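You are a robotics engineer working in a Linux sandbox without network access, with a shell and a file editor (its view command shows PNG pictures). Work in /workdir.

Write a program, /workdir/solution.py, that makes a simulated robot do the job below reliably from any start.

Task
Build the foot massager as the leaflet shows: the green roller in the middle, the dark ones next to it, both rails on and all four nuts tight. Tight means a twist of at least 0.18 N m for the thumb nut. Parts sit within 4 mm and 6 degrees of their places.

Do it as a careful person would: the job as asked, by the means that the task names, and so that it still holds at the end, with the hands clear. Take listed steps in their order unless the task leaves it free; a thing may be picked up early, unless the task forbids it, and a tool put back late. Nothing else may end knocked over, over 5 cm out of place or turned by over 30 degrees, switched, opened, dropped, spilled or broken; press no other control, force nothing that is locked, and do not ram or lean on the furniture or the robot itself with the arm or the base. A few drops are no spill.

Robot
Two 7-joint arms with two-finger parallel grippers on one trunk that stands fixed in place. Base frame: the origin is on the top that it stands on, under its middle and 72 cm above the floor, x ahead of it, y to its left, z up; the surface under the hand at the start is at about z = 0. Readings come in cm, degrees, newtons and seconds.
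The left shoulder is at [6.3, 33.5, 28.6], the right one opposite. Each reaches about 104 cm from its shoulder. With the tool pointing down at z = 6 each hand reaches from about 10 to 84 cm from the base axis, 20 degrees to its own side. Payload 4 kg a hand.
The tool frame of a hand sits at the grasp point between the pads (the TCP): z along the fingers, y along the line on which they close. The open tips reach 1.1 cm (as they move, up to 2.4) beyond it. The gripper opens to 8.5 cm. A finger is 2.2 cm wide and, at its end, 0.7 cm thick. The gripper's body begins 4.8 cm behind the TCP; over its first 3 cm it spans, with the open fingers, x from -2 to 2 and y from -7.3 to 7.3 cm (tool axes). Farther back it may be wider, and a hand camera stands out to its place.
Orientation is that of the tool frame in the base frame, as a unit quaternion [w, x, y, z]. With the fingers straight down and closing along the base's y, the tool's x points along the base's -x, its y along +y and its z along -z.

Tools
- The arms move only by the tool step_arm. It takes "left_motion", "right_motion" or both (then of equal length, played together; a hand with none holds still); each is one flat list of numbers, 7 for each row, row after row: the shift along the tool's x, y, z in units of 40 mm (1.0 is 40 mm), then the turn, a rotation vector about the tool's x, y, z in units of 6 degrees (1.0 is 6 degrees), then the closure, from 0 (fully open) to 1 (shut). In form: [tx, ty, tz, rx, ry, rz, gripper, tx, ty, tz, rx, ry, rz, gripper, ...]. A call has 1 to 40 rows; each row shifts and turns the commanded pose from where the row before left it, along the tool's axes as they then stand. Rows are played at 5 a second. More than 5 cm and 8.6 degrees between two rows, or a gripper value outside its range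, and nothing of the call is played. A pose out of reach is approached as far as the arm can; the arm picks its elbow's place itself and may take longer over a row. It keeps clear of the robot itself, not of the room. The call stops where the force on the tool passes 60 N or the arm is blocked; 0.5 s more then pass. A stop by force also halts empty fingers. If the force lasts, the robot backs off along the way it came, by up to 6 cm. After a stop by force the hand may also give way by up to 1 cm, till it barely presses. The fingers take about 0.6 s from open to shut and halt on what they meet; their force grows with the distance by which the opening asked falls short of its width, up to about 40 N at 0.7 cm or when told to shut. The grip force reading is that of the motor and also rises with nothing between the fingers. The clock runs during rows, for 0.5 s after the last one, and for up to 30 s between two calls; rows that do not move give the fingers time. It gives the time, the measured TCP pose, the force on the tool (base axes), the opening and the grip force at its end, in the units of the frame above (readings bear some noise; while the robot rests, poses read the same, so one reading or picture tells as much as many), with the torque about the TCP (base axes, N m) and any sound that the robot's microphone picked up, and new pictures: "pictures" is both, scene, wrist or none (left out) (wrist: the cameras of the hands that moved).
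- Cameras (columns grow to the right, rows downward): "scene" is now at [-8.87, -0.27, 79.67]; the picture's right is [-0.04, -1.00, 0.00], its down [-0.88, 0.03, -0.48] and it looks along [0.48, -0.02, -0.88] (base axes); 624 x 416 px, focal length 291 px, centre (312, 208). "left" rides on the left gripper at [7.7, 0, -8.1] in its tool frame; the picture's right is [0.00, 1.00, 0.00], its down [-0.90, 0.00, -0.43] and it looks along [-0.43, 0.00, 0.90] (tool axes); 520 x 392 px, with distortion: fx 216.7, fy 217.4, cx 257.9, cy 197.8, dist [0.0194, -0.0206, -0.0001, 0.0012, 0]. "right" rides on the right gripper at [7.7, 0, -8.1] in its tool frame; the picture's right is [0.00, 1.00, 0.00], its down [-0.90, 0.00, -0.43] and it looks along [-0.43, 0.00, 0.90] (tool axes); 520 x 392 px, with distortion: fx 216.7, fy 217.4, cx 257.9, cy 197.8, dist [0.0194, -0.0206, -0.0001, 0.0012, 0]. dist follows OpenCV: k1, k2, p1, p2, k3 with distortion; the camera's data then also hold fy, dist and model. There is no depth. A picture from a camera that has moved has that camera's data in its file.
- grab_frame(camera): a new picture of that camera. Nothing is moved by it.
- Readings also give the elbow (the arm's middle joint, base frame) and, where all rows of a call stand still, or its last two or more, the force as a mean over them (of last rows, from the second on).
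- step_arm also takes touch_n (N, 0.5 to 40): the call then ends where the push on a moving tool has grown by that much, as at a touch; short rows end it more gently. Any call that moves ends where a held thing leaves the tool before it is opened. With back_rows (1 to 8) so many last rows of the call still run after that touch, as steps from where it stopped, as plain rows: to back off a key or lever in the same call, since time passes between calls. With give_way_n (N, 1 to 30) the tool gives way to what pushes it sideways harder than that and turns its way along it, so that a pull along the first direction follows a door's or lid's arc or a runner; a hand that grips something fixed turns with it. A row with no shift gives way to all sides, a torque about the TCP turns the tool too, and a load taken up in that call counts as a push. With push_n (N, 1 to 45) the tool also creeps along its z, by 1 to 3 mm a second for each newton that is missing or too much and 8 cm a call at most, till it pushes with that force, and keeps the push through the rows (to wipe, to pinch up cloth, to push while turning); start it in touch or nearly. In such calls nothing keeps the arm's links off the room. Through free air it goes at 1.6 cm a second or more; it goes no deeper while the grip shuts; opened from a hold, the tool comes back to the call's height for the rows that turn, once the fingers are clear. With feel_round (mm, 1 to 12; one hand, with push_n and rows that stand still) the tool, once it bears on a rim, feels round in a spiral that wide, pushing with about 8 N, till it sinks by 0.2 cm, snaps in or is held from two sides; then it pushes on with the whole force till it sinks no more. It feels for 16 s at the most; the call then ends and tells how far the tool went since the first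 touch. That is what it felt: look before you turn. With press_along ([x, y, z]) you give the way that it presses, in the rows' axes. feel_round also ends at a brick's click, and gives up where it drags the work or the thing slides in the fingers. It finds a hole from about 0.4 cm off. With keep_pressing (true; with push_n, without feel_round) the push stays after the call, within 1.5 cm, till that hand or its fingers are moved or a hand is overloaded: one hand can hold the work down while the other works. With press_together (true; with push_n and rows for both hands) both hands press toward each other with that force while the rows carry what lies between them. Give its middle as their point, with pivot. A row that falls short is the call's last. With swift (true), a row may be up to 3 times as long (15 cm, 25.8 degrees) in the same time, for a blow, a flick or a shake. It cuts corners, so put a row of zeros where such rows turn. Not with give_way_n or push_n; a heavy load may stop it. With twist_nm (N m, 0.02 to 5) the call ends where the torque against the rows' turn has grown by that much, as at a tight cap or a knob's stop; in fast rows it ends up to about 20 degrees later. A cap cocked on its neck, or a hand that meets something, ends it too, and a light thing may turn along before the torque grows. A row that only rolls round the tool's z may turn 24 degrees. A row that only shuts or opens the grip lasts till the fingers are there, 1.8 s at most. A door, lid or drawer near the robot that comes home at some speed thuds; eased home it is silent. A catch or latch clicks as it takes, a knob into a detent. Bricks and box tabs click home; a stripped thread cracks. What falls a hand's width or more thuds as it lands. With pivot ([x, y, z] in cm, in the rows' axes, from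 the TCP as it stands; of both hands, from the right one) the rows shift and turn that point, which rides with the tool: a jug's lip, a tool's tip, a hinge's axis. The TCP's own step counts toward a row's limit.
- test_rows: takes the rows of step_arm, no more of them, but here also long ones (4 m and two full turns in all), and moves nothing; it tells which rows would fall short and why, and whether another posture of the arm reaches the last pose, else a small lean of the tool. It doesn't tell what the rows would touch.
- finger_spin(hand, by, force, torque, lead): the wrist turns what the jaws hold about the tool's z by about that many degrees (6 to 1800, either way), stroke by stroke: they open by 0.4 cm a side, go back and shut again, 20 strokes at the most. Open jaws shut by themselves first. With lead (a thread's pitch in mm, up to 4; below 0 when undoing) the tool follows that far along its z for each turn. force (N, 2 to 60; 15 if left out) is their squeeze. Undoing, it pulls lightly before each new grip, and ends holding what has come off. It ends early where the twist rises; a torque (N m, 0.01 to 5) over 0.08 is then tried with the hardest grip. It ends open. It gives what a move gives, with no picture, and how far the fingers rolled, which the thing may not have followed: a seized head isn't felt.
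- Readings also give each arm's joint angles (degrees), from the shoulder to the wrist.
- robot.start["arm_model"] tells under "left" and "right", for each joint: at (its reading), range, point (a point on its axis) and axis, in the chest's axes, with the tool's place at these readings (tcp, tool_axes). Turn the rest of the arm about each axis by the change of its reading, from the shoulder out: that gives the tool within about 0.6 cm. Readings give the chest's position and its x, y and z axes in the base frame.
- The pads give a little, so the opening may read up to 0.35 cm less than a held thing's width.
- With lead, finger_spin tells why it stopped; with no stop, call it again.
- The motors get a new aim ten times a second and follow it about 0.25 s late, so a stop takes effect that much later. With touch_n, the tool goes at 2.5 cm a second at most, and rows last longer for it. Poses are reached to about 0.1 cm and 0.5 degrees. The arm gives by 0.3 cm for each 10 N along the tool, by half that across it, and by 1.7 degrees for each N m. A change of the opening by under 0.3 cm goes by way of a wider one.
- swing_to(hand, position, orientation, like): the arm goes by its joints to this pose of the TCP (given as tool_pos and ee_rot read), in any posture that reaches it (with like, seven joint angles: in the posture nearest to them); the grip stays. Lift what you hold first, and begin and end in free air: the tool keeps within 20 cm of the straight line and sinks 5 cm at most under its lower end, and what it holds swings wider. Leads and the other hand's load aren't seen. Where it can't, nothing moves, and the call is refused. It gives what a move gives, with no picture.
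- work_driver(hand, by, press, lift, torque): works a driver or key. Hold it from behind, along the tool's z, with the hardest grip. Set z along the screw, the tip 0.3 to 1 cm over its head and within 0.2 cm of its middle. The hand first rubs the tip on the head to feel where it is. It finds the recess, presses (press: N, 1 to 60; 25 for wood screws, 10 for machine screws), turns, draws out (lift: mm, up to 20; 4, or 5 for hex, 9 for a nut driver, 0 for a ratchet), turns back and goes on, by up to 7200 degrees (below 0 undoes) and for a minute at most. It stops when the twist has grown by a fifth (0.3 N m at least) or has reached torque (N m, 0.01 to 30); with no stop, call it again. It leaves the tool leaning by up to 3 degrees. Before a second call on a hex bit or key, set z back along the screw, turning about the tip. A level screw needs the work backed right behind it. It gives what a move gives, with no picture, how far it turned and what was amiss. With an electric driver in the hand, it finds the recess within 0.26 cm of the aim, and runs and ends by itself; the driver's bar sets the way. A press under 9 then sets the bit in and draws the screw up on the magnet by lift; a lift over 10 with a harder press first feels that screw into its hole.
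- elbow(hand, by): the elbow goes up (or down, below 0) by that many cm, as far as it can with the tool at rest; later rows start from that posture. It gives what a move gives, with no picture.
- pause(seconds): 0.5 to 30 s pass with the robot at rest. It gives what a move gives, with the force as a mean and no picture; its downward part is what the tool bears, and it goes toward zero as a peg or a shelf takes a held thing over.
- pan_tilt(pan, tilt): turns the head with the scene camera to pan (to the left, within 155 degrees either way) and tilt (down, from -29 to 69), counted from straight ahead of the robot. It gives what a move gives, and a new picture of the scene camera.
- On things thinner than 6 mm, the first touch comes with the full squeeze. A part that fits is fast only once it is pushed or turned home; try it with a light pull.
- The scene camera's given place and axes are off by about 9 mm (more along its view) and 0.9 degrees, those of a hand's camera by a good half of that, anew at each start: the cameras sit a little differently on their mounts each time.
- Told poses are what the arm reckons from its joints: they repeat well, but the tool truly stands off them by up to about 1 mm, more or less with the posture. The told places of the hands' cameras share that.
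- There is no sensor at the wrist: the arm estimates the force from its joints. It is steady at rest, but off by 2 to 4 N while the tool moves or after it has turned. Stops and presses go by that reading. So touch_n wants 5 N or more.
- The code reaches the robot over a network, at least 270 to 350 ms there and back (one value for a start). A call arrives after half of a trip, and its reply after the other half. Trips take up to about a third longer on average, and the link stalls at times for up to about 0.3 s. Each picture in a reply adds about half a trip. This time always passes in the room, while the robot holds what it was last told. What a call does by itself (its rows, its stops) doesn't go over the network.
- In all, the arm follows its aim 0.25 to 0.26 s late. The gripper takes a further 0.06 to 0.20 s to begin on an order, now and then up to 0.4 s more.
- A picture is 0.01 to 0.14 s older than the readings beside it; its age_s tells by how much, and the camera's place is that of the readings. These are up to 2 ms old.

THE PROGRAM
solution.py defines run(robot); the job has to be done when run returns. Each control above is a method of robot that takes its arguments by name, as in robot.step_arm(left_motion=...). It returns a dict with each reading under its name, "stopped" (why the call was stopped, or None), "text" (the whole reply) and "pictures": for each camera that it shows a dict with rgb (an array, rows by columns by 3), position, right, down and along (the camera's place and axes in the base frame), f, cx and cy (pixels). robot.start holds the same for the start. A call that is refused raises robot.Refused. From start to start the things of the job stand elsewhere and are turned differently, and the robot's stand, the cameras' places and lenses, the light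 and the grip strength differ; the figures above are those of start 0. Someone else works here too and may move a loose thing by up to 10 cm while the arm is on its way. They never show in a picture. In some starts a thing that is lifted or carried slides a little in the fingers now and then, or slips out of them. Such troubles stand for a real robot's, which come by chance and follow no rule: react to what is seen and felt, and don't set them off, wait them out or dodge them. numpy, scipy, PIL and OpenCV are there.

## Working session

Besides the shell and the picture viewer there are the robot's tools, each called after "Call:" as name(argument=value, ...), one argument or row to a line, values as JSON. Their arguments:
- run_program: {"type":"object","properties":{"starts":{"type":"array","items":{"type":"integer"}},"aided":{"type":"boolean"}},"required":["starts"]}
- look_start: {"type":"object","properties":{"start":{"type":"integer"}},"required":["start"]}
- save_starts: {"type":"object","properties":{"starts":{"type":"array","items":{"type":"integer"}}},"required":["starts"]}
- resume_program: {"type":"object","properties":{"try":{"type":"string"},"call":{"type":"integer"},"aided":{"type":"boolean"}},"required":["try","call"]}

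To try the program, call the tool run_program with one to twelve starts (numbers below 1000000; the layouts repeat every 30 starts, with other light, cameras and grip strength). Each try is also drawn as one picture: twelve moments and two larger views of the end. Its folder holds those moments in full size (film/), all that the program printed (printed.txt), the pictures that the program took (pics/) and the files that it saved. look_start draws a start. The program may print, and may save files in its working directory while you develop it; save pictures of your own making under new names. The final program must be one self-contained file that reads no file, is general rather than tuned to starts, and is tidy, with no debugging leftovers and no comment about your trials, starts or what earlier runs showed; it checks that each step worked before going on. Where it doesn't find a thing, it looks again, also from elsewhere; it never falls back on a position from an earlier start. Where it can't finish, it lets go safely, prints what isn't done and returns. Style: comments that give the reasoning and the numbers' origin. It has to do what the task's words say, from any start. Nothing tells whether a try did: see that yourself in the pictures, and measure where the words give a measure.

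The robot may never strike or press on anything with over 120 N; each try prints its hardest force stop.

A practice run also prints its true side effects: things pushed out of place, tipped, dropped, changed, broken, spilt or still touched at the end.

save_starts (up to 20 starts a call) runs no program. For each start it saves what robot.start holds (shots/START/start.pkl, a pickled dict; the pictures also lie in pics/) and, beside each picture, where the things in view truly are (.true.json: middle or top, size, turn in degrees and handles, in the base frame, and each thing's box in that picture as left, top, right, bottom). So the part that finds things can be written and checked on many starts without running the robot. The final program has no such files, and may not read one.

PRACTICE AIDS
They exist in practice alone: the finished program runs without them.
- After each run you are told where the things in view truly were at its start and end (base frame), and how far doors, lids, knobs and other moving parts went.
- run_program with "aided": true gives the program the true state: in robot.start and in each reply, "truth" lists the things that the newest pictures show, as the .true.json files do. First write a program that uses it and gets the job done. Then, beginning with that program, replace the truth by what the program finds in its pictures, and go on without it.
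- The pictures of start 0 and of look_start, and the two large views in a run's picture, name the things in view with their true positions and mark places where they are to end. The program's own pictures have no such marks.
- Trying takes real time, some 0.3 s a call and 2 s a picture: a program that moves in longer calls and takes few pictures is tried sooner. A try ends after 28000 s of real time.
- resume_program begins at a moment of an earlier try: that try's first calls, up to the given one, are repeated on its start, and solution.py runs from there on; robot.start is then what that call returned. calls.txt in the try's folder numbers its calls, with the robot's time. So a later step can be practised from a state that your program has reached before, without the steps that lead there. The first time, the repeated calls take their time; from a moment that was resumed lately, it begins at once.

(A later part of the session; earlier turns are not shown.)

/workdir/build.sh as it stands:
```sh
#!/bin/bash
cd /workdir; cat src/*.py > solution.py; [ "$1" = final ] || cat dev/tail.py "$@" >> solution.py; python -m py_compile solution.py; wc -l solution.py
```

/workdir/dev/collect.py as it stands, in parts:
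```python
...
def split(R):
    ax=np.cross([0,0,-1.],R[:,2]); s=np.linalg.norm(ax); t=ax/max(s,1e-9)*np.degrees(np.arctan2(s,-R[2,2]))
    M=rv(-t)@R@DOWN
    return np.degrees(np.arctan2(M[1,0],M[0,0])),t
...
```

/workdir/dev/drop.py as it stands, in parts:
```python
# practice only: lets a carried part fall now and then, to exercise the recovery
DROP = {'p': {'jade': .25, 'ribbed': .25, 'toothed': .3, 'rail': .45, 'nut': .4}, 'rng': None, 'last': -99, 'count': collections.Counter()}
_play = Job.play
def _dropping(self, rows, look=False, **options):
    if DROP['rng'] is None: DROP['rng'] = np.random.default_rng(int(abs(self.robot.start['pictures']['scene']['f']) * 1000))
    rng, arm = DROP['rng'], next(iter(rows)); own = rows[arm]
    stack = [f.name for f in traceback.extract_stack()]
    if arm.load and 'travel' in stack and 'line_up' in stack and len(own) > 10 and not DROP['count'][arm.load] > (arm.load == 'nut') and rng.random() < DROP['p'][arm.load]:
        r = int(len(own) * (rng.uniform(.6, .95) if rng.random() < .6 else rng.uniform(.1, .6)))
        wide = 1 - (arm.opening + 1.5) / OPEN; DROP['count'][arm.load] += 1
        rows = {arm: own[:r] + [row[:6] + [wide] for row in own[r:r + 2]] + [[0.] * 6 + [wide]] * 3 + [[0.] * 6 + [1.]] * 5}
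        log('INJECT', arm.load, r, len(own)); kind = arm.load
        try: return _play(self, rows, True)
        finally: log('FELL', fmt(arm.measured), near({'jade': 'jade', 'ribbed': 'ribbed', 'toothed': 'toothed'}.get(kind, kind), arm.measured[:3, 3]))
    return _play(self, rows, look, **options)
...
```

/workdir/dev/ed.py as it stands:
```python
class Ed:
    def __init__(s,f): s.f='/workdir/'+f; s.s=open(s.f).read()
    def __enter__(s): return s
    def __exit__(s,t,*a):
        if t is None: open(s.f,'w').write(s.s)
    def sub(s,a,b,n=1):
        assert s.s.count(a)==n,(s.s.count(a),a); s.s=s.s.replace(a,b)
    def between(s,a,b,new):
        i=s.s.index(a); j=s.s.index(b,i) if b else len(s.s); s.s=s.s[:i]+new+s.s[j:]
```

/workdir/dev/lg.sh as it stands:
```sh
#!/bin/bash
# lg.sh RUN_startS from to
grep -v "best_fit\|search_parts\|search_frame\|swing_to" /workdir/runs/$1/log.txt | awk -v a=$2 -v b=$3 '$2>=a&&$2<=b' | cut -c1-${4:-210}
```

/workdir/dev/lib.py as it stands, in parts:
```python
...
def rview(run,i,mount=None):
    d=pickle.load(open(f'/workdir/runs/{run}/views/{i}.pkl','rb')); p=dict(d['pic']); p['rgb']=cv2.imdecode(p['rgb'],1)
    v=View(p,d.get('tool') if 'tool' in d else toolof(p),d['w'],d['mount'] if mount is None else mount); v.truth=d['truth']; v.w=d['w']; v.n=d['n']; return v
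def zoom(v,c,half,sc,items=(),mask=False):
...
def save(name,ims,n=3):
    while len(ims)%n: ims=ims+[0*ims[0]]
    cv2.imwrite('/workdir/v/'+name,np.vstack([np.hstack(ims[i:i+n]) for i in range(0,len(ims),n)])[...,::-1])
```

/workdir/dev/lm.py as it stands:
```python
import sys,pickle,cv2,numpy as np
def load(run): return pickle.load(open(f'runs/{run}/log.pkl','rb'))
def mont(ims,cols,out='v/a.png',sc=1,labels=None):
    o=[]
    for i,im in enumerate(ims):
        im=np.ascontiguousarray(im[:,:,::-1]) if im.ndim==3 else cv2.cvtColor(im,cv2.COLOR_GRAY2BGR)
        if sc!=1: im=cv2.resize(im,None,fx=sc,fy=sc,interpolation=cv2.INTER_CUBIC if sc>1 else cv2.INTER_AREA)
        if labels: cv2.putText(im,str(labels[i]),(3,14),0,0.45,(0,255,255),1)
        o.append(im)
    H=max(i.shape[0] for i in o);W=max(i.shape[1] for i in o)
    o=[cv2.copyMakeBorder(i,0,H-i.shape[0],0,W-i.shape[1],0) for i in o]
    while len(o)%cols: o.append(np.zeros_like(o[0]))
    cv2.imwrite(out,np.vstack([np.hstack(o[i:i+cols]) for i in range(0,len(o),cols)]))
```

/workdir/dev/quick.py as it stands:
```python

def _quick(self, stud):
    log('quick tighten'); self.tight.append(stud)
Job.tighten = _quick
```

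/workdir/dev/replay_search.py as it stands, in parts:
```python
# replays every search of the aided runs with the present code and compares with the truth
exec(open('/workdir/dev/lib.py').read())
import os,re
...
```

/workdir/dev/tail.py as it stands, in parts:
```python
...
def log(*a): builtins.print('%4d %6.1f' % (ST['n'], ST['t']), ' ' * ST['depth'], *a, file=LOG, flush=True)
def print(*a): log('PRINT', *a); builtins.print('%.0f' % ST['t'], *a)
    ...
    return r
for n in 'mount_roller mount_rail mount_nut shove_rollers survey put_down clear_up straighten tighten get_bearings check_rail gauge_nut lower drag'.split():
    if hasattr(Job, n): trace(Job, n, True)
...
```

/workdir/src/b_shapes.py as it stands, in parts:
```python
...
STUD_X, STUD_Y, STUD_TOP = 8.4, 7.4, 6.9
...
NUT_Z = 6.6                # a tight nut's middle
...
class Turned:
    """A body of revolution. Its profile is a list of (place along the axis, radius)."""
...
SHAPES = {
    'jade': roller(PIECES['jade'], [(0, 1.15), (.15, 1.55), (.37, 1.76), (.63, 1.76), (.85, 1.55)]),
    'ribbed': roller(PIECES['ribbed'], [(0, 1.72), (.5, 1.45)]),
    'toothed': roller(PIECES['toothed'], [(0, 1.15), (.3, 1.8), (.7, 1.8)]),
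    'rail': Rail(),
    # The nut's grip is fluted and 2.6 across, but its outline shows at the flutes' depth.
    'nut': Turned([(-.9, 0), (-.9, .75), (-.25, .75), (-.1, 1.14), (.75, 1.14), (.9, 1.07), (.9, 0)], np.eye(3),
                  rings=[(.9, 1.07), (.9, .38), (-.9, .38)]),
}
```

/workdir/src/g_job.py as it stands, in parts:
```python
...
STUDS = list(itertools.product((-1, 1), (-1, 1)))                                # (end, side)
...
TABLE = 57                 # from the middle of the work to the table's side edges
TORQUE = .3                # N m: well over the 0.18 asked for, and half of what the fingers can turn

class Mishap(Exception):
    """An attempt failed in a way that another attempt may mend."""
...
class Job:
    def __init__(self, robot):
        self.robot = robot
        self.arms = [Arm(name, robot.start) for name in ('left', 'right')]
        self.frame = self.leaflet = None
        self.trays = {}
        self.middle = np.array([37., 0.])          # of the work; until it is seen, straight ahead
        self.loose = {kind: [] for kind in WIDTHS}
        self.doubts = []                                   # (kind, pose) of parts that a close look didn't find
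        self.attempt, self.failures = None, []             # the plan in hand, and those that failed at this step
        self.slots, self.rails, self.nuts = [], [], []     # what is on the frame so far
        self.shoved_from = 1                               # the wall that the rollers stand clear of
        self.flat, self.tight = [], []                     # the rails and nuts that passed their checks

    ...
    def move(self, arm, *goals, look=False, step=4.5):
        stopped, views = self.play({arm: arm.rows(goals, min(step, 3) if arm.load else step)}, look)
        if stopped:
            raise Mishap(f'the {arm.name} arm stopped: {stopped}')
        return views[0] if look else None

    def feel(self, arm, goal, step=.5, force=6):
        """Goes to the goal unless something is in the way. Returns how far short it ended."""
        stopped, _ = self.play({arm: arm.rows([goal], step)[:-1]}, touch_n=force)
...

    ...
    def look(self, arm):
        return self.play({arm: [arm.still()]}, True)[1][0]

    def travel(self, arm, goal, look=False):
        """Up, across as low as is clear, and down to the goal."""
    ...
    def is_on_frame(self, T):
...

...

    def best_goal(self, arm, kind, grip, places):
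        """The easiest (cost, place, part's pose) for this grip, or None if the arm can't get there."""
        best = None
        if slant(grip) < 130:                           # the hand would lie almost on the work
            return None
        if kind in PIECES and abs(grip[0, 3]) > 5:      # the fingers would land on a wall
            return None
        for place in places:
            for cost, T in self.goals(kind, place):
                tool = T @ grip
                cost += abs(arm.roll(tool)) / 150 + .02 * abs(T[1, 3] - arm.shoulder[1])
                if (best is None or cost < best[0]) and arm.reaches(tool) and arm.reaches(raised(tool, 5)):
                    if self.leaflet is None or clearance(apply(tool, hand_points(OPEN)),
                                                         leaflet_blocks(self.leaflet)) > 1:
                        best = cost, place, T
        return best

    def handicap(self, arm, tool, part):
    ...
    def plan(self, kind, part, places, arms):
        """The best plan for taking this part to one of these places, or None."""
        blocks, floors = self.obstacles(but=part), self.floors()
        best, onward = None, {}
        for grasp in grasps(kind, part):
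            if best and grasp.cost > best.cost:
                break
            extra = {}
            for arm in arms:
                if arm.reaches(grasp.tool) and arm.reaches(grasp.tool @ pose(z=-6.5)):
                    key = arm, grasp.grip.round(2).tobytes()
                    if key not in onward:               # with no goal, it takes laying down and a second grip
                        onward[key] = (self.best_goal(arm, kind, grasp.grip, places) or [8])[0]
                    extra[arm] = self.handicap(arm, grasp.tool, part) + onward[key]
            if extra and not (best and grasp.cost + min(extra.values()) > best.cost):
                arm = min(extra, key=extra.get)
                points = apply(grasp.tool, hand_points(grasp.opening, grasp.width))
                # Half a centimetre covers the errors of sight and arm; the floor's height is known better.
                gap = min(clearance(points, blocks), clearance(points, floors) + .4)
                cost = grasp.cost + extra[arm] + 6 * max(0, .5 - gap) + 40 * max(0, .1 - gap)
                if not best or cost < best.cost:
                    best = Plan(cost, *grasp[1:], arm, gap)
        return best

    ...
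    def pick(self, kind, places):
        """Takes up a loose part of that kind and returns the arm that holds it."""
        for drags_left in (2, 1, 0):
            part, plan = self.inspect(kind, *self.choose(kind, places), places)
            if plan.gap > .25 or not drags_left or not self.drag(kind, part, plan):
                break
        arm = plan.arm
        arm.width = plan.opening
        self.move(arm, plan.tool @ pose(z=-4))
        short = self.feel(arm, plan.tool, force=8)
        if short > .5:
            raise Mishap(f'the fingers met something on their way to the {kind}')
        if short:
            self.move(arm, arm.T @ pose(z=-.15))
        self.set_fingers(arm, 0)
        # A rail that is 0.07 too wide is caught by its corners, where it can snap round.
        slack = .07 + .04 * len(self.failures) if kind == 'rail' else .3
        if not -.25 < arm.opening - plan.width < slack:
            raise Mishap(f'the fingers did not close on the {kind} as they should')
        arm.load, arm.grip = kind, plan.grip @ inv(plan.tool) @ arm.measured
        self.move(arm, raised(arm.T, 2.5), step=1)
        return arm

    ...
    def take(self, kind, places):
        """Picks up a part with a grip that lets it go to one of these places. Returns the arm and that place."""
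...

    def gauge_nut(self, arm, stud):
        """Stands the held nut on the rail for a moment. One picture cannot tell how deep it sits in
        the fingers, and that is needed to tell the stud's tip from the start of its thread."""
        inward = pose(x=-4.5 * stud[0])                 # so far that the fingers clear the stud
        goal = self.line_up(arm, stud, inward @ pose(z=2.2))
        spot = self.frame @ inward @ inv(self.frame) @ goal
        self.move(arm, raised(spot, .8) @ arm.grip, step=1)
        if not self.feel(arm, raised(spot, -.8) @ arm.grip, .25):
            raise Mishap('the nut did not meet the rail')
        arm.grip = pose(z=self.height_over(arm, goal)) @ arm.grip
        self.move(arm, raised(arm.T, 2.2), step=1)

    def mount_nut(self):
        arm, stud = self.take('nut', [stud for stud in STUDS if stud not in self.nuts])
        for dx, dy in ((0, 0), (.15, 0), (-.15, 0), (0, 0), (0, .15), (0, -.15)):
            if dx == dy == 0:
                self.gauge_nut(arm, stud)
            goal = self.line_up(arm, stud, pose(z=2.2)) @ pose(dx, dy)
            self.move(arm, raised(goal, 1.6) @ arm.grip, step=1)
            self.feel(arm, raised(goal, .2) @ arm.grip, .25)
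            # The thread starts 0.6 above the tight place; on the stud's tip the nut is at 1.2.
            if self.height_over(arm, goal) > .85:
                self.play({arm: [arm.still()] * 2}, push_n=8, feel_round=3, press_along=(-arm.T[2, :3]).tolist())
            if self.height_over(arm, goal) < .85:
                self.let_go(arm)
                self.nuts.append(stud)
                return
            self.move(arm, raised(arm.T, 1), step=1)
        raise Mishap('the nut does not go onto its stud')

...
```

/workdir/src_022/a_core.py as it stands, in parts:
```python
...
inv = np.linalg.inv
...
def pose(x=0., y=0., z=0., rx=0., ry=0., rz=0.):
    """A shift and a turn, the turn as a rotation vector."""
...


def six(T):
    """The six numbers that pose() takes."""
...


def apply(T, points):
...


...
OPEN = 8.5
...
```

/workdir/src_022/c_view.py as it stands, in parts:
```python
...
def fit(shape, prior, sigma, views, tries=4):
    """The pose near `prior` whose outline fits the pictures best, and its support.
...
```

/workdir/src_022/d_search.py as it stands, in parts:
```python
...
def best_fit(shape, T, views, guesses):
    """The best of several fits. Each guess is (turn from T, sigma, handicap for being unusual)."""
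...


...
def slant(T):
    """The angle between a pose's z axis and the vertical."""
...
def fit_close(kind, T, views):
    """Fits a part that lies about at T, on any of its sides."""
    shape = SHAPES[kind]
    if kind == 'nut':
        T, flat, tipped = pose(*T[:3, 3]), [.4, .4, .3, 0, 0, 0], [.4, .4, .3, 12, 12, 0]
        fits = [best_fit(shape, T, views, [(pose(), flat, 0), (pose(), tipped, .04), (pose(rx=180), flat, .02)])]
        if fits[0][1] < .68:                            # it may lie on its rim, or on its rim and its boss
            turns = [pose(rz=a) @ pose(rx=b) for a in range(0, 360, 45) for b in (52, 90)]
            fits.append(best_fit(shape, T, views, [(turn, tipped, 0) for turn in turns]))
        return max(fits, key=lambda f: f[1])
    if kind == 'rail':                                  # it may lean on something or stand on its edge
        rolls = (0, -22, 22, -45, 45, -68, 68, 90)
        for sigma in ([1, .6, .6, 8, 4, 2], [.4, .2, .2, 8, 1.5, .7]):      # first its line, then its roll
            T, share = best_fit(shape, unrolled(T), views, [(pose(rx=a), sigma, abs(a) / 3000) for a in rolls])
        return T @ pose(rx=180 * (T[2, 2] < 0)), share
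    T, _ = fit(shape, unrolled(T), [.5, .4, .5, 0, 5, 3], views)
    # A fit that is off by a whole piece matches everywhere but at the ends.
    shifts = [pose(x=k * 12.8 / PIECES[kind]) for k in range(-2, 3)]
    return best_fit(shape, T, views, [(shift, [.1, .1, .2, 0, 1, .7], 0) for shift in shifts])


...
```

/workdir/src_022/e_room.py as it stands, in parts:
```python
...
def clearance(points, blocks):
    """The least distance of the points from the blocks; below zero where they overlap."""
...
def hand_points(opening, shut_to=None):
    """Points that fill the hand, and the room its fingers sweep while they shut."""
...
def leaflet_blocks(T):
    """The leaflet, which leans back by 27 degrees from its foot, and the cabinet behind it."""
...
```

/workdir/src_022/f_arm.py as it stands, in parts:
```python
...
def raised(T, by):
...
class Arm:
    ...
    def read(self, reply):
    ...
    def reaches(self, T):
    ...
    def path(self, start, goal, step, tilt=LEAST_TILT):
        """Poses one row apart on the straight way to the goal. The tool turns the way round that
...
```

```bash
cd /workdir && cat > /tmp/e.py <<'EOF'
import sys; sys.path.insert(0,'/workdir/dev')
from ed import Ed
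with Ed('src/g_job.py') as e:
    e.sub("""TORQUE = .3 ""","""NO_ROOM = -.25             # an overlap of the fingers with a neighbour that no error of sight explains
TORQUE = .3 """)
    e.sub("""                if (best is None or cost < best[0]) and arm.reaches(tool) and arm.reaches(raised(tool, 5)):
                    if self.leaflet is None or clearance(apply(tool, hand_points(OPEN)),
                                                         leaflet_blocks(self.leaflet)) > 1:
                        best = cost, place, T
        return best
""","""                if (best is None or cost < best[0]) and self.can_work(arm, tool):
                    best = cost, place, T
        return best
""")
    e.sub("""    def best_goal(self, arm, kind, grip, places):
""","""    def can_work(self, arm, tool):
        \"\"\"Whether the arm can come down to this pose, clear of the leaflet.\"\"\"
        return arm.reaches(tool) and arm.reaches(raised(tool, 5)) and (
            self.leaflet is None or clearance(apply(tool, hand_points(OPEN)), leaflet_blocks(self.leaflet)) > 1)

    def best_goal(self, arm, kind, grip, places):
""")
    e.sub("""                gap = min(clearance(points, blocks), clearance(points, floors) + .4)
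""","""                # Grips with no room all count alike: the plainest of them serves for the close look.
                gap = max(NO_ROOM, min(clearance(points, blocks), clearance(points, floors) + .4))
""")
    e.sub("""        arm = plan.arm
        arm.width = plan.opening
        self.move(arm, plan.tool @ pose(z=-4))
""","""        if plan.gap == NO_ROOM:
            self.doubts.append((kind, part))
            raise Mishap(f'there is no room for the fingers round the {kind}')
        arm = plan.arm
        arm.width = plan.opening
        self.move(arm, plan.tool @ pose(z=-4))
""")
    e.sub("""        self.doubts = []                                   # (kind, pose) of parts that a close look didn't find
""","""        self.doubts = []                                   # (kind, pose) of parts that proved false or out of reach
""")
    e.sub("""    def gauge_nut(self, arm, stud):
""","""    def skirt_frame(self, arm, stud):
        \"\"\"Carries a nut round the frame's corners to the stud's side of it. If it fell between
        the rollers, which are closer together than a finger is wide, it could not be got out.\"\"\"
        x, y, _ = apply(inv(self.frame), arm.T[:3, 3])
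        end, side = np.sign(x), stud[1]
        if side * y < STUD_Y and not self.is_on_frame(arm.T):
            _, _, goal = self.best_goal(arm, 'nut', arm.grip, [stud])
            for wall in (side,) if abs(x) > 16 else (-side, side):
                corner = apply(self.frame, [16 * end, 9 * wall, NUT_Z + 2.2])
                tool = pose(*corner - goal[:3, 3]) @ goal @ arm.grip
                if self.can_work(arm, tool):
                    self.travel(arm, tool)

    def gauge_nut(self, arm, stud):
""")
    e.sub("""        arm, stud = self.take('nut', [stud for stud in STUDS if stud not in self.nuts])
""","""        arm, stud = self.take('nut', [stud for stud in STUDS if stud not in self.nuts])
        self.skirt_frame(arm, stud)
""")
with Ed('dev/drop.py') as e:
    e.sub("'line_up' in stack and len(own) > 10","('line_up' in stack or 'skirt_frame' in stack) and len(own) > 6")
with Ed('dev/tail.py') as e:
    e.sub("gauge_nut lower drag","gauge_nut lower drag skirt_frame")
EOF
python /tmp/e.py && ./build.sh dev/quick.py dev/drop.py; grep -h "> drag" -B1 runs/0*/log.txt | grep -o "gap[-0-9.]*" | sort | uniq -c | tr '\n' ' '
```

```text
1739 solution.py
      2 gap-0.02       2 gap-0.07       2 gap-0.09       4 gap-0.15       2 gap-0.16       2 gap-0.24       2 gap-0.30       4 gap-0.37       2 gap-0.42       2 gap-0.66       2 gap-0.68       2 gap-1.42       2 gap-1.43       2 gap0.01       2 gap0.08       2 gap0.11       2 gap0.12       2 gap0.13       2 gap0.15       2 gap0.25 
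```

```bash
cd /workdir && for f in runs/02[13]_*/log.txt; do awk -v f=$f '/ plan \[/{p=$0} /set_fingers \[ (left|right) 0\]/{ if (p ~ /gap(-|0\.[01])/) {match(p,/gap[-0-9.]*/); split(p,a," "); print f, a[2], a[5], substr(p,RSTART,RLENGTH), $NF}; p="" }' $f; done; dev/lg.sh 023_start131 588 660 220 | tail -12; dev/lg.sh 023_start123 420 459 220 | tail -8
```

```text
runs/021_start69/log.txt 628.1 rail gap0.15 2.04
runs/023_start123/log.txt 522.4 rail gap-0.09 2.04
runs/023_start139/log.txt 850.4 nut gap0.11 2.6
runs/023_start74/log.txt 697.2 nut gap0.13 2.61
runs/023_start74/log.txt 812.9 nut gap-0.15 2.41
 206  591.5   > survey [ nut] real 684 cpu 141
 208  602.9   plan [ nut [[-1 -1] [-1 1] [1 -1] [1 1]] [left right]] -> 5.5 right <19.30 -24.63 3.69 f30.0 l20> grip[ 0.7  0.   2.3 -0.  18.   0. ] w4.0 gap0.52 
 208  602.9   plan [ nut [[-1 -1] [-1 1] [1 -1] [1 1]] [left right]] -> 5.7 left <21.68 30.80 3.34 f-15.0 l24> grip[ 0.9  0.   1.9 -0.  24.   0. ] w4.0 gap0.59 
 208  602.9   plan [ nut [[-1 -1] [-1 1] [1 -1] [1 1]] [left right]] -> 3.9 right <20.26 19.45 3.92 f0.0 l0> grip[0.  0.  2.4 0.  0.  0. ] w4.0 gap0.48 
 208  602.9   plan [ nut [[-1 -1] [-1 1] [1 -1] [1 1]] [left right]] -> 25.8 right <29.76 9.38 7.19 f120.0 l1> grip[0.  0.  2.1 0.  0.  0. ] w4.0 gap-0.37 
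 211  625.1   fit_loose [nut [v82 v83]] -> None TRUE [28.7, 9.5, 2.8] y-154.0 t90
 211  625.1  PRINT Trying again: the nut is not where it seemed to be.
 211  625.1  > clear_up [] real 757 cpu 166
 212  632.9   set_fingers [ right 5.07] -> None 5.07
 213  634.7  STATE
 213  634.7  > mount_nut [] real 761 cpu 166
 213  634.7   > survey [ nut] real 761 cpu 166
 153  435.4    fit_frame [ [v52] [0.25 0.25 0.06 0.15 0.15 0.60]] -> [<26.97 -0.70 0.02 h-81.5 s0.1> 0.76] TRUE [27.0, -0.6, 3.5] y-82.0 t0
 155  439.0    feel [ right] -> 0.00 <28.62 -11.78 5.45 f-171.5 l0> at <28.66 -11.79 5.45 f-171.7 l0>
 156  440.9    set_fingers [ right 0] -> None 3.44
 158  443.4    set_fingers [ right 4.60] -> None 4.6
 159  445.0   plan [ rail [-1] [left right]] -> 1.7 left <32.31 41.90 3.83 f-7.6 l10> grip[ 2.9  0.   2.1  0.   4.  -0. ] w3.6 gap0.57 
 163  458.5   fit_loose [rail [v53 v54 v55]] -> None TRUE [24.5, 43.3, 1.8] y173.0 t23
 163  458.5  PRINT Trying again: the rail is not where it seemed to be.
 163  458.5  > clear_up [] real 552 cpu 112
```

```bash
cd /workdir && awk '$2>=445&&$2<=523' runs/023_start123/log.txt | grep "best_fit\|fit_loose\|plan\|search_parts" | cut -c1-170 | head -24; grep -m2 "search_parts" runs/023_start123/log.txt | grep -o "rail\[[^]]*\]"
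```

```text
 159  445.0   plan [ rail [-1] [left right]] -> 1.7 left <32.31 41.90 3.83 f-7.6 l10> grip[ 2.9  0.   2.1  0.   4.  -0. ] w3.6 gap0.57 
 163  458.5    best_fit [rail [v53 v54 v55]] -> [<28.99 42.77 1.68 h172.8 s20.4> 0.62] 
 163  458.5    best_fit [rail [v53 v54 v55]] -> [<29.27 42.73 1.69 h173.1 s20.0> 0.63] 
 163  458.5    best_fit [rail [v53 v54 v55]] -> [<29.00 42.77 1.65 h173.0 s21.0> 0.62] 
 163  458.5    best_fit [rail [v53 v54 v55]] -> [<29.29 42.73 1.69 h173.1 s20.1> 0.63] 
 163  458.5   fit_loose [rail [v53 v54 v55]] -> None TRUE [24.5, 43.3, 1.8] y173.0 t23
 166  478.1    search_parts [ [v56 v57] [rail] [0]] -> None rail[<29.44 42.64 1.64 h171.4 s9.8>] trays [<31.00 -31.50 0.00 h0.0 s0.0> <31.00 31.50 0.00 h0.0 s0.0>] leafle
 166  478.1    search_parts [ [v56 v57] [jade ribbed toothed nut]] -> None rail[<29.44 42.64 1.64 h171.4 s9.8>] nut[<21.13 31.01 1.37 h-0.0 s0.3> <18.73 -22.49 1.46 h-0.0
 167  490.0    search_parts [ [v58 v59] [rail] [0 4]] -> None rail[<29.44 42.64 1.64 h171.4 s9.8>] nut[<21.13 31.01 1.37 h-0.0 s0.3> <18.73 -22.49 1.46 h-0.0 s1.0>] trays
 167  490.0    search_parts [ [v58 v59] [jade ribbed toothed nut]] -> None rail[<29.44 42.64 1.64 h171.4 s9.8>] nut[<21.13 31.01 1.37 h-0.0 s0.3> <18.73 -22.49 1.46 h-0.0
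 168  505.1    search_parts [ [v60 v61] [rail] [0]] -> None rail[<29.44 42.64 1.64 h171.4 s9.8> <24.55 43.27 1.75 h172.9 s21.6>] nut[<21.13 31.01 1.37 h-0.0 s0.3> <18.73 
 168  505.1    search_parts [ [v60 v61] [jade ribbed toothed nut]] -> None rail[<29.44 42.64 1.64 h171.4 s9.8> <24.55 43.27 1.75 h172.9 s21.6>] nut[<21.13 31.01 1.37 h-0.
 168  505.1   plan [ rail [-1] [left right]] -> 9.0 left <34.24 41.48 4.29 f-8.5 l10> grip[5.  0.  2.5 0.  0.  0. ] w3.6 gap0.13 
 168  505.1   plan [ rail [-1] [left right]] -> 14.3 left <27.31 43.60 3.90 f-6.2 l17> grip[ 2.6  0.   2.3  0.  -4.   0. ] w3.6 gap-0.04 
 172  522.4    best_fit [rail [v62 v63 v64]] -> [<24.53 43.31 1.74 h173.1 s20.5> 0.85] 
 172  522.4    best_fit [rail [v62 v63 v64]] -> [<24.53 43.31 1.74 h173.1 s20.4> 0.85] 
 172  522.4   fit_loose [rail [v62 v63 v64]] -> <24.53 43.31 1.74 h173.1 s20.4> TRUE [24.5, 43.3, 1.8] y173.0 t23
 172  522.4   plan [ rail [-1] [left]] -> 14.9 left <27.49 43.76 3.81 f-6.5 l20> grip[2.8 0.  2.3 0.  0.  0. ] w3.6 gap-0.09 
rail[<29.40 -48.39 1.23 h162.1 s6.7> <24.71 43.20 1.96 h172.9 s7.2>]
```

```bash
cd /workdir && cat > /tmp/e.py <<'EOF'
import sys; sys.path.insert(0,'/workdir/dev')
from ed import Ed
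with Ed('src/d_search.py') as e:
    e.sub("""        return T @ pose(rx=180 * (T[2, 2] < 0)), share
""","""        if share < .75:                                 # its long edges fit anywhere along their line
            shifts = [(pose(x=x), [1, .1, .1, 3, .5, .3], abs(x) / 400) for x in range(-8, 9, 2)]
            T, share = best_fit(shape, T, views, shifts)
        return T @ pose(rx=180 * (T[2, 2] < 0)), share
""")
EOF
python /tmp/e.py; cat > /tmp/b.py <<'EOF'
exec(open('/workdir/dev/lib.py').read())
cv2.setNumThreads(1)
vs=[rview('023_start123',i) for i in (53,54,55)]
t=time.time(); T,s=fit_close('rail',pose(29.44,42.64,1.64,rz=171.4),vs); print(six(T),s,time.time()-t)
EOF
python /tmp/b.py
```

```text
[ 24.56  43.3    1.83   4.6   31.05 170.61] 0.8630080527171126 7.283998489379883
```

```bash
cd /workdir && awk '$2>=538&&$2<=880' runs/023_start131/log.txt | grep "fit_loose\|height_over\|see_load\|> mount\|PRINT\|put_down\|FELL\|feel \|set_fingers.* 0\]" | cut -c1-170 | head -60
```

```text
 192  538.4    FELL <21.05 22.96 11.01 f74.8 l0> TRUE [20.1, 19.8, 1.7] y52.0 t163
 192  538.4  PRINT Trying again: the nut slipped out of the fingers.
 194  541.6  > mount_nut [] real 623 cpu 125
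 199  573.6   fit_loose [nut [v75 v76]] -> <25.71 -34.57 1.35 h-0.0 s0.0> TRUE [25.7, -34.6, 1.4] y81.0 t0
 201  578.5   feel [ left] -> 0.00 <25.71 -34.57 3.46 f-75.0 l0> at <25.65 -34.57 3.47 f-74.9 l0>
 202  580.0   set_fingers [ left 0] -> None 2.41
 204  588.1    FELL <33.58 6.48 11.65 f25.8 l0> TRUE [28.7, 9.5, 2.8] y-154.0 t90
 204  588.1  PRINT Trying again: the nut slipped out of the fingers.
 206  591.5  > mount_nut [] real 684 cpu 141
 211  625.1   fit_loose [nut [v82 v83]] -> None TRUE [28.7, 9.5, 2.8] y-154.0 t90
 211  625.1  PRINT Trying again: the nut is not where it seemed to be.
 213  634.7  > mount_nut [] real 761 cpu 166
 221  688.2   fit_loose [nut [v96 v97]] -> <20.97 30.99 1.42 h-0.0 s0.0> TRUE [21.0, 31.0, 1.4] y-90.0 t0
 223  692.8   feel [ left] -> 0.00 <21.79 30.77 3.35 f-15.0 l24> at <21.78 30.79 3.35 f-15.0 l24>
 224  694.2   set_fingers [ left 0] -> None 2.41
 226  699.8    see_load [ left v98] -> None in tool [ 0.05  0.    2.09 -0.21 25.32 -0.03] TRUE [33.5, 6.6, 8.9] y-42.0 t1
 228  703.6    feel [ left 0.25] -> 0.84 <34.23 6.94 7.69 f25.8 l25> at <34.36 6.99 8.52 f25.9 l25>
 228  703.6    height_over [ left] -> 0.03 
 230  706.6   see_load [ left v99] -> None in tool [-0.03  0.02  2.16 -0.21 25.95 -0.04] TRUE [31.4, 10.5, 8.9] y-42.0 t1
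 232  710.5   feel [ left 0.25] -> 0.40 <32.38 11.06 8.71 f25.7 l26> at <32.31 11.07 9.10 f25.4 l26>
 232  710.5   height_over [ left] -> 0.59 
 232  710.5   height_over [ left] -> 0.59 
 234  713.3  > mount_nut [] real 877 cpu 194
 243  760.1   fit_loose [nut [v112 v113]] -> <20.19 19.70 1.56 h1.9 s22.2> TRUE [20.1, 19.8, 1.7] y52.0 t163
 244  765.5   fit_loose [nut [v112 v113 v114]] -> <20.25 19.67 1.64 h-138.0 s32.5> TRUE [20.1, 19.8, 1.7] y52.0 t163
 246  779.9   feel [ right] -> 0.00 <20.57 19.51 4.01 f132.1 l4> at <20.55 19.52 3.95 f132.1 l4>
 247  781.3   set_fingers [ right 0] -> None 2.55
 249  788.1    see_load [ right v115] -> None in tool [0.62 0.11 2.48 0.07 0.05 0.01] TRUE [37.1, -0.3, 9.0] y-41.0 t155
 250  791.6    see_load [ right v116] -> None in tool [ 0.54  0.11  2.48  0.07 -0.65  0.  ] TRUE [37.0, -0.3, 9.0] y-41.0 t173
 252  795.6    feel [ right 0.25] -> 0.61 <36.34 -0.66 8.30 f25.7 l1> at <36.37 -0.70 8.90 f25.8 l1>
 252  795.6    height_over [ right] -> -0.20 
 254  798.6   see_load [ right v117] -> None in tool [ 0.66  0.13  2.29  0.09 -0.68  0.  ] TRUE [38.9, -4.4, 8.9] y-41.0 t175
 256  802.2   feel [ right 0.25] -> 0.00 <38.19 -4.76 9.07 f25.7 l1> at <38.15 -4.72 8.99 f25.8 l1>
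 256  802.2   height_over [ right] -> 0.12 
 256  802.2   height_over [ right] -> 0.12 
 260  812.9  > mount_nut [] real 997 cpu 224
 268  848.5   fit_loose [nut [v130 v131]] -> <18.66 -25.05 1.47 h-0.0 s0.0> TRUE [18.6, -25.0, 1.4] y-54.0 t0
 270  853.1   feel [ right] -> 0.00 <19.49 -24.82 3.40 f15.0 l24> at <19.54 -24.83 3.42 f15.0 l24>
 271  854.5   set_fingers [ right 0] -> None 2.41
 273  859.6    see_load [ right v132] -> None in tool [ 0.06  0.06  2.12  0.12 24.3   0.03] TRUE [23.5, -6.9, 8.7] y-42.0 t1
 275  863.2    feel [ right 0.25] -> 0.92 <24.21 -6.48 7.73 f26.0 l24> at <24.28 -6.44 8.65 f25.9 l24>
 275  863.2    height_over [ right] -> 0.11 
 277  866.2   see_load [ right v133] -> None in tool [-0.17  0.05  2.33  0.13 24.16  0.03] TRUE [25.4, -11.0, 8.8] y-41.0 t1
 279  869.4   feel [ right 0.25] -> 0.98 <26.41 -10.42 8.84 f25.8 l24> at <26.47 -10.40 9.82 f25.9 l24>
 279  869.4   height_over [ right] -> 1.18 
 280  874.6   height_over [ right] -> 0.58 
 282  877.6  > mount_nut [] real 1068 cpu 236
```

```bash
cd /workdir && cat > /tmp/b.py <<'EOF'
exec(open('/workdir/dev/lib.py').read())
cv2.setNumThreads(1)
vs=[rview('023_start131',i) for i in (112,113,114)]
S_=SHAPES['nut']; T=pose(20.19,19.7,1.56); ims=[]
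flat, tipped = [.4, .4, .3, 0, 0, 0], [.4, .4, .3, 12, 12, 0]
R=[]
for turn,s in ((pose(),flat),(pose(),tipped),(pose(rx=180),flat),(pose(rx=180),tipped)):
    F,sh=fit(S_,T@turn,s,vs[:2],2); print(F[:3,3],'%.0f %.2f'%(slant(F),sh)); R.append(F)
for v in vs: ims.append(zoom(v,T[:3,3],40,4))
for i in (115,116,117):
    v=rview('023_start131',i); ims.append(zoom(v,apply(v.tool,[0,0,2]),64,2.5))
for v in vs: ims.append(zoom(v,T[:3,3],40,4,[(S_,R[3])]))
save('a.png',ims,3)
EOF
python /tmp/b.py
```

```text
[20.1  19.87  1.6 ] 0 0.60
[20.2  19.71  1.58] 22 0.68
[20.03 19.83  2.05] 180 0.58
[20.07 19.85  1.96] 166 0.67
```

View /workdir/v/a.png

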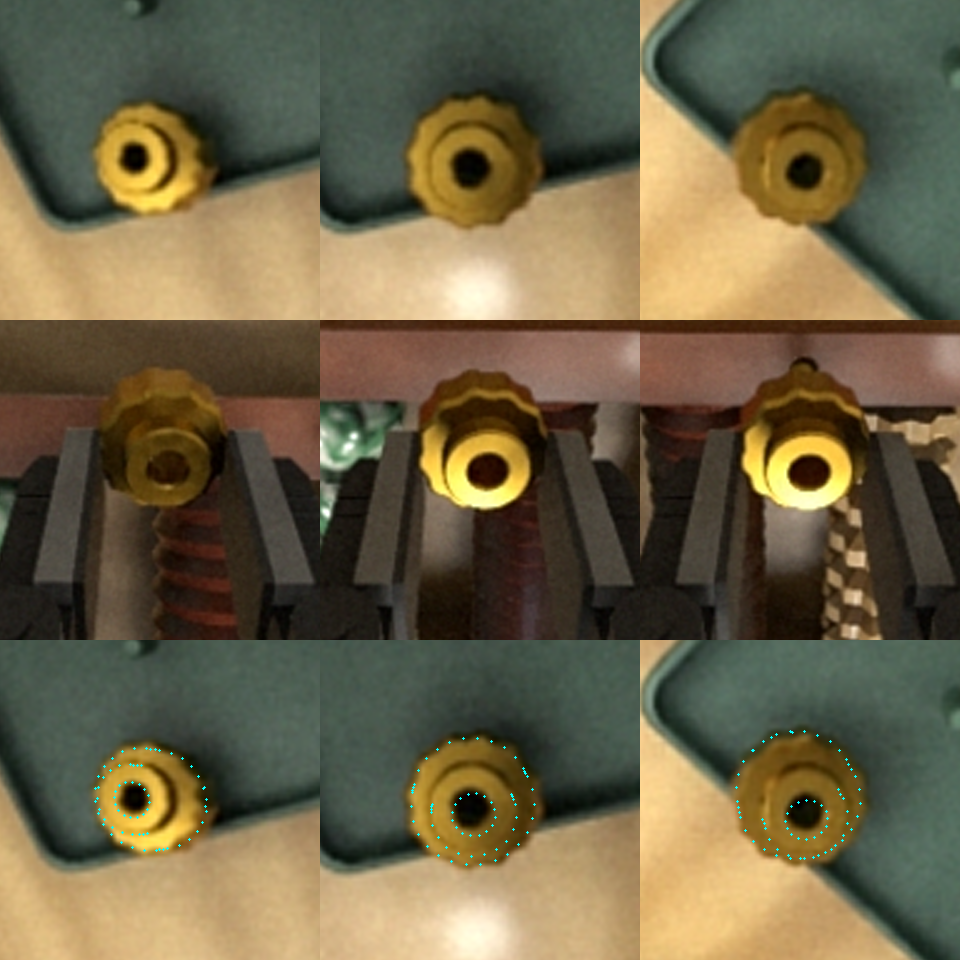

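```bash
cd /workdir && cat > /tmp/b.py <<'EOF'
exec(open('/workdir/dev/lib.py').read())
import os,re
cv2.setNumThreads(1)
vs=[rview('023_start131',i) for i in (112,113,114)]
T=pose(20.19,19.7,1.56)
flat, tipped = [.4, .4, .3, 0, 0, 0], [.4, .4, .3, 12, 12, 0]
def nut(rb,rh): return Turned([(-.9, 0), (-.9, rb), (-.25, rb), (-.1, 1.14), (.75, 1.14), (.9, 1.07), (.9, 0)], np.eye(3), rings=[(.9, 1.07), (.9, .38), (-.9, rh),(-.9,rb-.02)])
for rb in (.75,.8,.85):
  for rh in (.3,.34,.38):
    out=[]
    for V in (vs[:2],vs):
        F,sh=fit(nut(rb,rh),T@pose(rx=180),tipped,V,2); out.append('%s %.0f %.2f'%(F[:3,3],slant(F),sh))
    print(rb,rh,*out)
EOF
python /tmp/b.py
```

```text
0.75 0.3 [20.04 19.83  1.89] 165 0.72 [20.11 19.88  2.14] 168 0.65
0.75 0.34 [20.04 19.82  1.85] 164 0.73 [20.11 19.89  2.16] 168 0.65
0.75 0.38 [20.06 19.84  1.93] 165 0.69 [20.11 19.89  2.18] 169 0.65
0.8 0.3 [20.03 19.8   1.81] 165 0.70 [20.1  19.84  2.  ] 164 0.62
0.8 0.34 [20.03 19.81  1.8 ] 164 0.71 [20.12 19.86  2.06] 165 0.62
0.8 0.38 [20.03 19.82  1.85] 164 0.67 [20.12 19.87  2.11] 167 0.61
0.85 0.3 [20.03 19.8   1.85] 167 0.63 [20.13 19.81  1.96] 165 0.58
0.85 0.34 [20.04 19.82  1.84] 164 0.66 [20.14 19.81  1.96] 164 0.58
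0.85 0.38 [20.04 19.82  1.88] 165 0.60 [20.08 19.88  2.09] 166 0.56
```

```bash
cd /workdir && cat > /tmp/e.py <<'EOF'
import sys; sys.path.insert(0,'/workdir/dev')
from ed import Ed
with Ed('src/b_shapes.py') as e:
    e.sub("rings=[(.9, 1.07), (.9, .38), (-.9, .38)]),","rings=[(.9, 1.07), (.9, .38), (-.9, .73), (-.9, .34)]),")
with Ed('src/d_search.py') as e:
    e.sub("""        fits = [best_fit(shape, T, views, [(pose(), flat, 0), (pose(), tipped, .04), (pose(rx=180), flat, .02)])]
""","""        fits = [best_fit(shape, T, views, [(pose(), flat, 0), (pose(), tipped, .04),
                                           (pose(rx=180), flat, .02), (pose(rx=180), tipped, .05)])]
""")
with Ed('src/g_job.py') as e:
    e.sub("""            self.feel(arm, raised(goal, .2) @ arm.grip, .25)
            # The thread starts 0.6 above the tight place; on the stud's tip the nut is at 1.2.
""","""            # The thread starts 0.6 above the tight place; on the stud's tip the nut is at 1.2.
            if not self.feel(arm, raised(goal, .1) @ arm.grip, .25):
                arm.grip = pose(rx=180) @ arm.grip
                raise Mishap('the nut meets no thread, so it is upside down')
""")
EOF
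python /tmp/e.py; cat dev/mkresume.py; ls runs/023_start131/state | sort -n | tr '\n' ' '; sed -n 234,237p runs/023_start131/calls.txt | cut -c1-150
cat > /tmp/b.py <<'EOF'
exec(open('/workdir/dev/lib.py').read())
import os,re
cv2.setNumThreads(1)
n=0; worst=[]
for run in sorted(glob.glob('/workdir/runs/022_start*')):
    run=os.path.basename(run)
    for l in open(f'/workdir/runs/{run}/log.txt'):
        m=re.search(r'fit_loose \[nut \[([^\]]*)\]\] -> <(\S+) (\S+) (\S+) h\S+ s(\S+)>.* t(\d+)',l)
        if m:
            vs=[rview(run,int(i[1:])) for i in m.group(1).split()]; T=pose(*map(float,m.group(2,3,4)))
            flat, tipped = [.4, .4, .3, 0, 0, 0], [.4, .4, .3, 12, 12, 0]
            s=[fit(SHAPES['nut'],T@t,g,vs,2)[1] for t,g in ((pose(),flat),(pose(),tipped),(pose(rx=180),flat),(pose(rx=180),tipped))]
            worst.append((max(s[2]-.02,s[3]-.05)-max(s[0],s[1]-.04),run,m.group(6),np.round(s,2)))
for w in sorted(worst,key=lambda w:-w[0])[:5]: print('%.2f'%w[0],*w[1:])
print(len(worst))
EOF
python /tmp/b.py
```

```text
import sys,base64
run,call=sys.argv[1:3]
b=base64.b64encode(open(f'/workdir/runs/{run}/state/{call}.pkl','rb').read()).decode()
open('/workdir/dev/resume.py','w').write(f'''
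import base64
def _resume(self):
    own, arms = pickle.loads(base64.b64decode({b!r}))
    self.__dict__.update(own); ST['n'] = {call}
    for a, d in zip(self.arms, arms): a.__dict__.update(d)
Job.get_bearings = _resume
''')
1.pkl 9.pkl 20.pkl 34.pkl 44.pkl 60.pkl 74.pkl 88.pkl 98.pkl 112.pkl 126.pkl 128.pkl 180.pkl 182.pkl 194.pkl 206.pkl 213.pkl 234.pkl 258.pkl 260.pkl 282.pkl 288.pkl 294.pkl 300.pkl 306.pkl 312.pkl 318.pkl 324.pkl 330.pkl 338.pkl 234 713.3 s step_arm
235 717.2 s step_arm
236 724.0 s step_arm
237 728.8 s step_arm
-0.19 022_start104 0 [0.68 0.72 0.51 0.5 ]
-0.21 022_start92 0 [0.65 0.69 0.47 0.44]
-0.22 022_start115 0 [0.71 0.72 0.51 0.5 ]
-0.23 022_start116 0 [0.71 0.73 0.51 0.53]
-0.23 022_start110 0 [0.72 0.74 0.48 0.54]
50
```

```bash
cd /workdir && python dev/mkresume.py 023_start131 234 && ./build.sh dev/quick.py dev/resume.py
```

```text
1735 solution.py
```

Call:
resume_program(
  try="023_start131",
  call=234,
  aided=true,
)

```text
start 131: the program ran to its end; ended at 1443 s after 169 calls; force stops 0; side effects: none; picture: runs/024_start131/film.png
truly, at the start (base frame, cm): massager frame middle [28.4, -0.1, 3.5], turned -64.0 degrees; ribbed roller middle [35.0, 34.4, 2.9], turned -90.0 degrees; toothed roller middle [35.0, 28.2, 2.9], turned -90.0 degrees; ribbed roller middle [35.0, 22.0, 2.9], turned -90.0 degrees; cover rail middle [31.0, 41.5, 2.2], turned 0.0 degrees; toothed roller middle [35.0, -22.0, 2.9], turned -90.0 degrees; jade roller middle [35.0, -28.2, 2.9], turned -90.0 degrees; cover rail middle [27.9, -49.3, 1.1], turned -25.0 degrees; thumb nut middle [21.0, 23.0, 1.4], turned -90.0 degrees; thumb nut middle [21.0, 31.0, 1.4], turned -90.0 degrees; thumb nut middle [18.6, -25.0,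 1.4], turned -54.0 degrees; thumb nut middle [25.7, -34.6, 1.4], turned 81.0 degrees; odds and ends drawer middle [62.7, -13.8, 30.4], slid to 0.0 (shut 0.0, open 9.0); rubber bands drawer middle [62.7, -4.6, 30.4], slid to 0.0 (shut 0.0, open 9.0); spare batteries drawer middle [62.7, -13.8, 37.0], slid to 0.0 (shut 0.0, open 9.0); hose washers drawer middle [62.7, -4.6, 37.0], slid to 0.0 (shut 0.0, open 9.0)
truly, at the end (base frame, cm): massager frame middle [28.5, -0.1, 3.5], turned -64.0 degrees; ribbed roller middle [31.0, -5.2, 4.0], turned -64.0 degrees; toothed roller middle [23.7, 10.0, 4.0], turned -64.0 degrees; ribbed roller middle [26.1, 5.0, 4.0], turned -64.0 degrees; cover rail middle [35.2, 3.1, 5.3], turned -64.0 degrees; toothed roller middle [33.4, -10.2, 4.0], turned -64.0 degrees; jade roller middle [28.6, -0.1, 4.0], turned -64.0 degrees; cover rail middle [21.8, -3.3, 5.3], turned 116.0 degrees; thumb nut middle [25.5, -10.9, 7.2], turned -178.0 degrees; thumb nut middle [31.5, 10.7, 7.2], turned -42.0 degrees; thumb nut middle [38.8, -4.5, 7.2], turned -27.0 degrees; thumb nut middle [28.8, 9.5, 2.8], turned -154.0 degrees; odds and ends drawer middle [62.7, -13.8, 30.4], slid to 0.0 (shut 0.0, open 9.0); spare batteries drawer middle [62.7, -13.8, 37.0], slid to 0.0 (shut 0.0, open 9.0); flat batteries drawer middle [62.7, 13.8, 30.4], slid to 0.0 (shut 0.0, open 9.0); coat buttons drawer middle [62.7, 13.8, 37.0], slid to 0.0 (shut 0.0, open 9.0)
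truly, parts that move: odds and ends drawer slides from 0 (shut) to 90 (open) mm: 0 at the start, 0 to 0 on the way, 0 at the end; rubber bands drawer slides from 0 (shut) to 90 (open) mm: 0 at the start, 0 to 0 on the way, 0 at the end; spare batteries drawer slides from 0 (shut) to 90 (open) mm: 0 at the start, 0 to 0 on the way, 0 at the end; hose washers drawer slides from 0 (shut) to 90 (open) mm: 0 at the start, 0 to 0 on the way, 0 at the end; flat batteries drawer slides from 0 (shut) to 90 (open) mm: 0 at the start, 0 to 0 on the way, 0 at the end; coat buttons drawer slides from 0 (shut) to 90 (open) mm: 0 at the start, 0 to 0 on the way, 0 at the end; spare pegs drawer slides from 0 (shut) to 90 (open) mm: 0 at the start, 0 to 0 on the way, 0 at the end
1125 Trying again: no loose nut is to be seen.
1158 Trying again: no loose nut is to be seen.
1189 Trying again: no loose nut is to be seen.
1220 Trying again: no loose nut is to be seen.
1253 Trying again: no loose nut is to be seen.
1282 Trying again: the nut is not where it seemed to be.
1329 Trying again: no loose nut is to be seen.
1359 Trying again: no loose nut is to be seen.
1399 Trying again: the nut is not where it seemed to be.
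1436 Trying again: no loose nut is to be seen.
1443 Not done: put on and tighten a nut.
```

```bash
cd /workdir && awk '$2<=1000' runs/024_start131/log.txt | grep "fit_loose\|height_over\|see_load\|> \|PRINT\|put_down\|free_spot\|feel \|set_fingers.* 0\]" | grep -v best_fit | grep -v "plan \[\|search_\|fit_frame" | cut -c1-160 | head -50
```

```text
 234    0.0  > mount_nut [] real 687 cpu 1
 234    0.0   > survey [ nut] real 687 cpu 1
 243  761.4   fit_loose [nut [v12 v13]] -> <20.00 19.80 1.79 f-0.0 l16> TRUE [20.1, 19.8, 1.7] y52.0 t163
 244  771.9   fit_loose [nut [v12 v13 v14]] -> <20.03 19.80 1.87 f-0.0 l16> TRUE [20.1, 19.8, 1.7] y52.0 t163
 245  779.6   fit_loose [nut [v12 v13 v14 v15]] -> <20.03 19.80 1.88 f-0.0 l15> TRUE [20.1, 19.8, 1.7] y52.0 t163
 247  790.3   feel [ right] -> 0.00 <18.35 19.18 3.62 f34.8 l38> at <18.30 19.18 3.62 f34.6 l38>
 248  791.7   set_fingers [ right 0] -> None 2.41
 249  793.4   > put_down [ right] real 790 cpu 38
 250  795.0    free_spot [ right] -> <23.00 26.99 1.80 h-150.0 s90.0> 
 254  811.4    feel [ right 0.40] -> 0.27 <21.75 26.29 3.63 f-150.3 l42> at <21.74 26.36 3.89 f-150.1 l42>
 255  812.6    set_fingers [ right 4.01] -> None 4.0
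 256  814.3   > survey [ nut] real 811 cpu 39
 265  863.8   fit_loose [nut [v28 v29]] -> <22.99 27.02 1.57 h119.8 s78.8> TRUE [23.1, 27.1, 1.7] y-56.0 t90
 266  869.9   fit_loose [nut [v28 v29 v30]] -> <23.10 27.07 1.83 h111.5 s82.2> TRUE [23.1, 27.1, 1.7] y-56.0 t90
 268  880.1   feel [ right] -> 0.00 <23.62 27.33 3.85 f21.3 l16> at <23.57 27.33 3.78 f21.4 l16>
 269  881.5   set_fingers [ right 0] -> None 2.41
 270  883.1   > put_down [ right] real 884 cpu 65
 271  884.8    free_spot [ right] -> <23.00 26.99 1.80 h0.0 s90.0> 
 274  891.8    feel [ right 0.40] -> 0.33 <23.84 27.04 3.54 f0.1 l24> at <23.81 27.00 3.86 f0.1 l24>
 275  893.0    set_fingers [ right 4.01] -> None 4.0
 276  894.6   > survey [ nut] real 896 cpu 65
 285  946.8   fit_loose [nut [v43 v44]] -> <22.46 26.99 1.24 h86.3 s88.4> TRUE [22.7, 27.0, 1.7] y-91.0 t90
 286  962.5   fit_loose [nut [v43 v44 v45]] -> <22.42 26.94 1.15 h84.9 s87.6> TRUE [22.7, 27.0, 1.7] y-91.0 t90
 288  978.7   feel [ right] -> 0.00 <23.92 26.80 3.51 f174.9 l40> at <23.90 26.81 3.45 f174.8 l39>
 289  979.9   set_fingers [ right 0] -> None 2.41
 290  981.5   > skirt_frame [ right [1 -1]] real 996 cpu 109
 291  988.0   > gauge_nut [ right [1 -1]] real 1002 cpu 110
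 292  991.3    see_load [ right v46] -> None in tool [-0.28 -0.03  2.53  0.12 47.43 -0.11] TRUE [24.1, -6.6, 9.0] y-177.0 t2
 294  995.1    feel [ right 0.25] -> 0.81 <25.30 -6.01 7.32 f25.6 l47> at <25.36 -6.00 8.12 f25.9 l47>
 294  995.1    height_over [ right] -> 0.00 
 296  998.2   see_load [ right v47] -> None in tool [-0.27 -0.04  2.46  0.1  46.81 -0.1 ] TRUE [25.7, -10.8, 8.9] y-178.0 t2
```

```bash
cd /workdir && sed -i "s/DROP = {'p': {'jade': .25, 'ribbed': .25, 'toothed': .3, 'rail': .45, 'nut': .4}/DROP = {'p': {'jade': .1, 'ribbed': .1, 'toothed': .1, 'rail': .35, 'nut': .3}/" dev/drop.py && ./build.sh dev/quick.py dev/drop.py
```

```text
1745 solution.py
```

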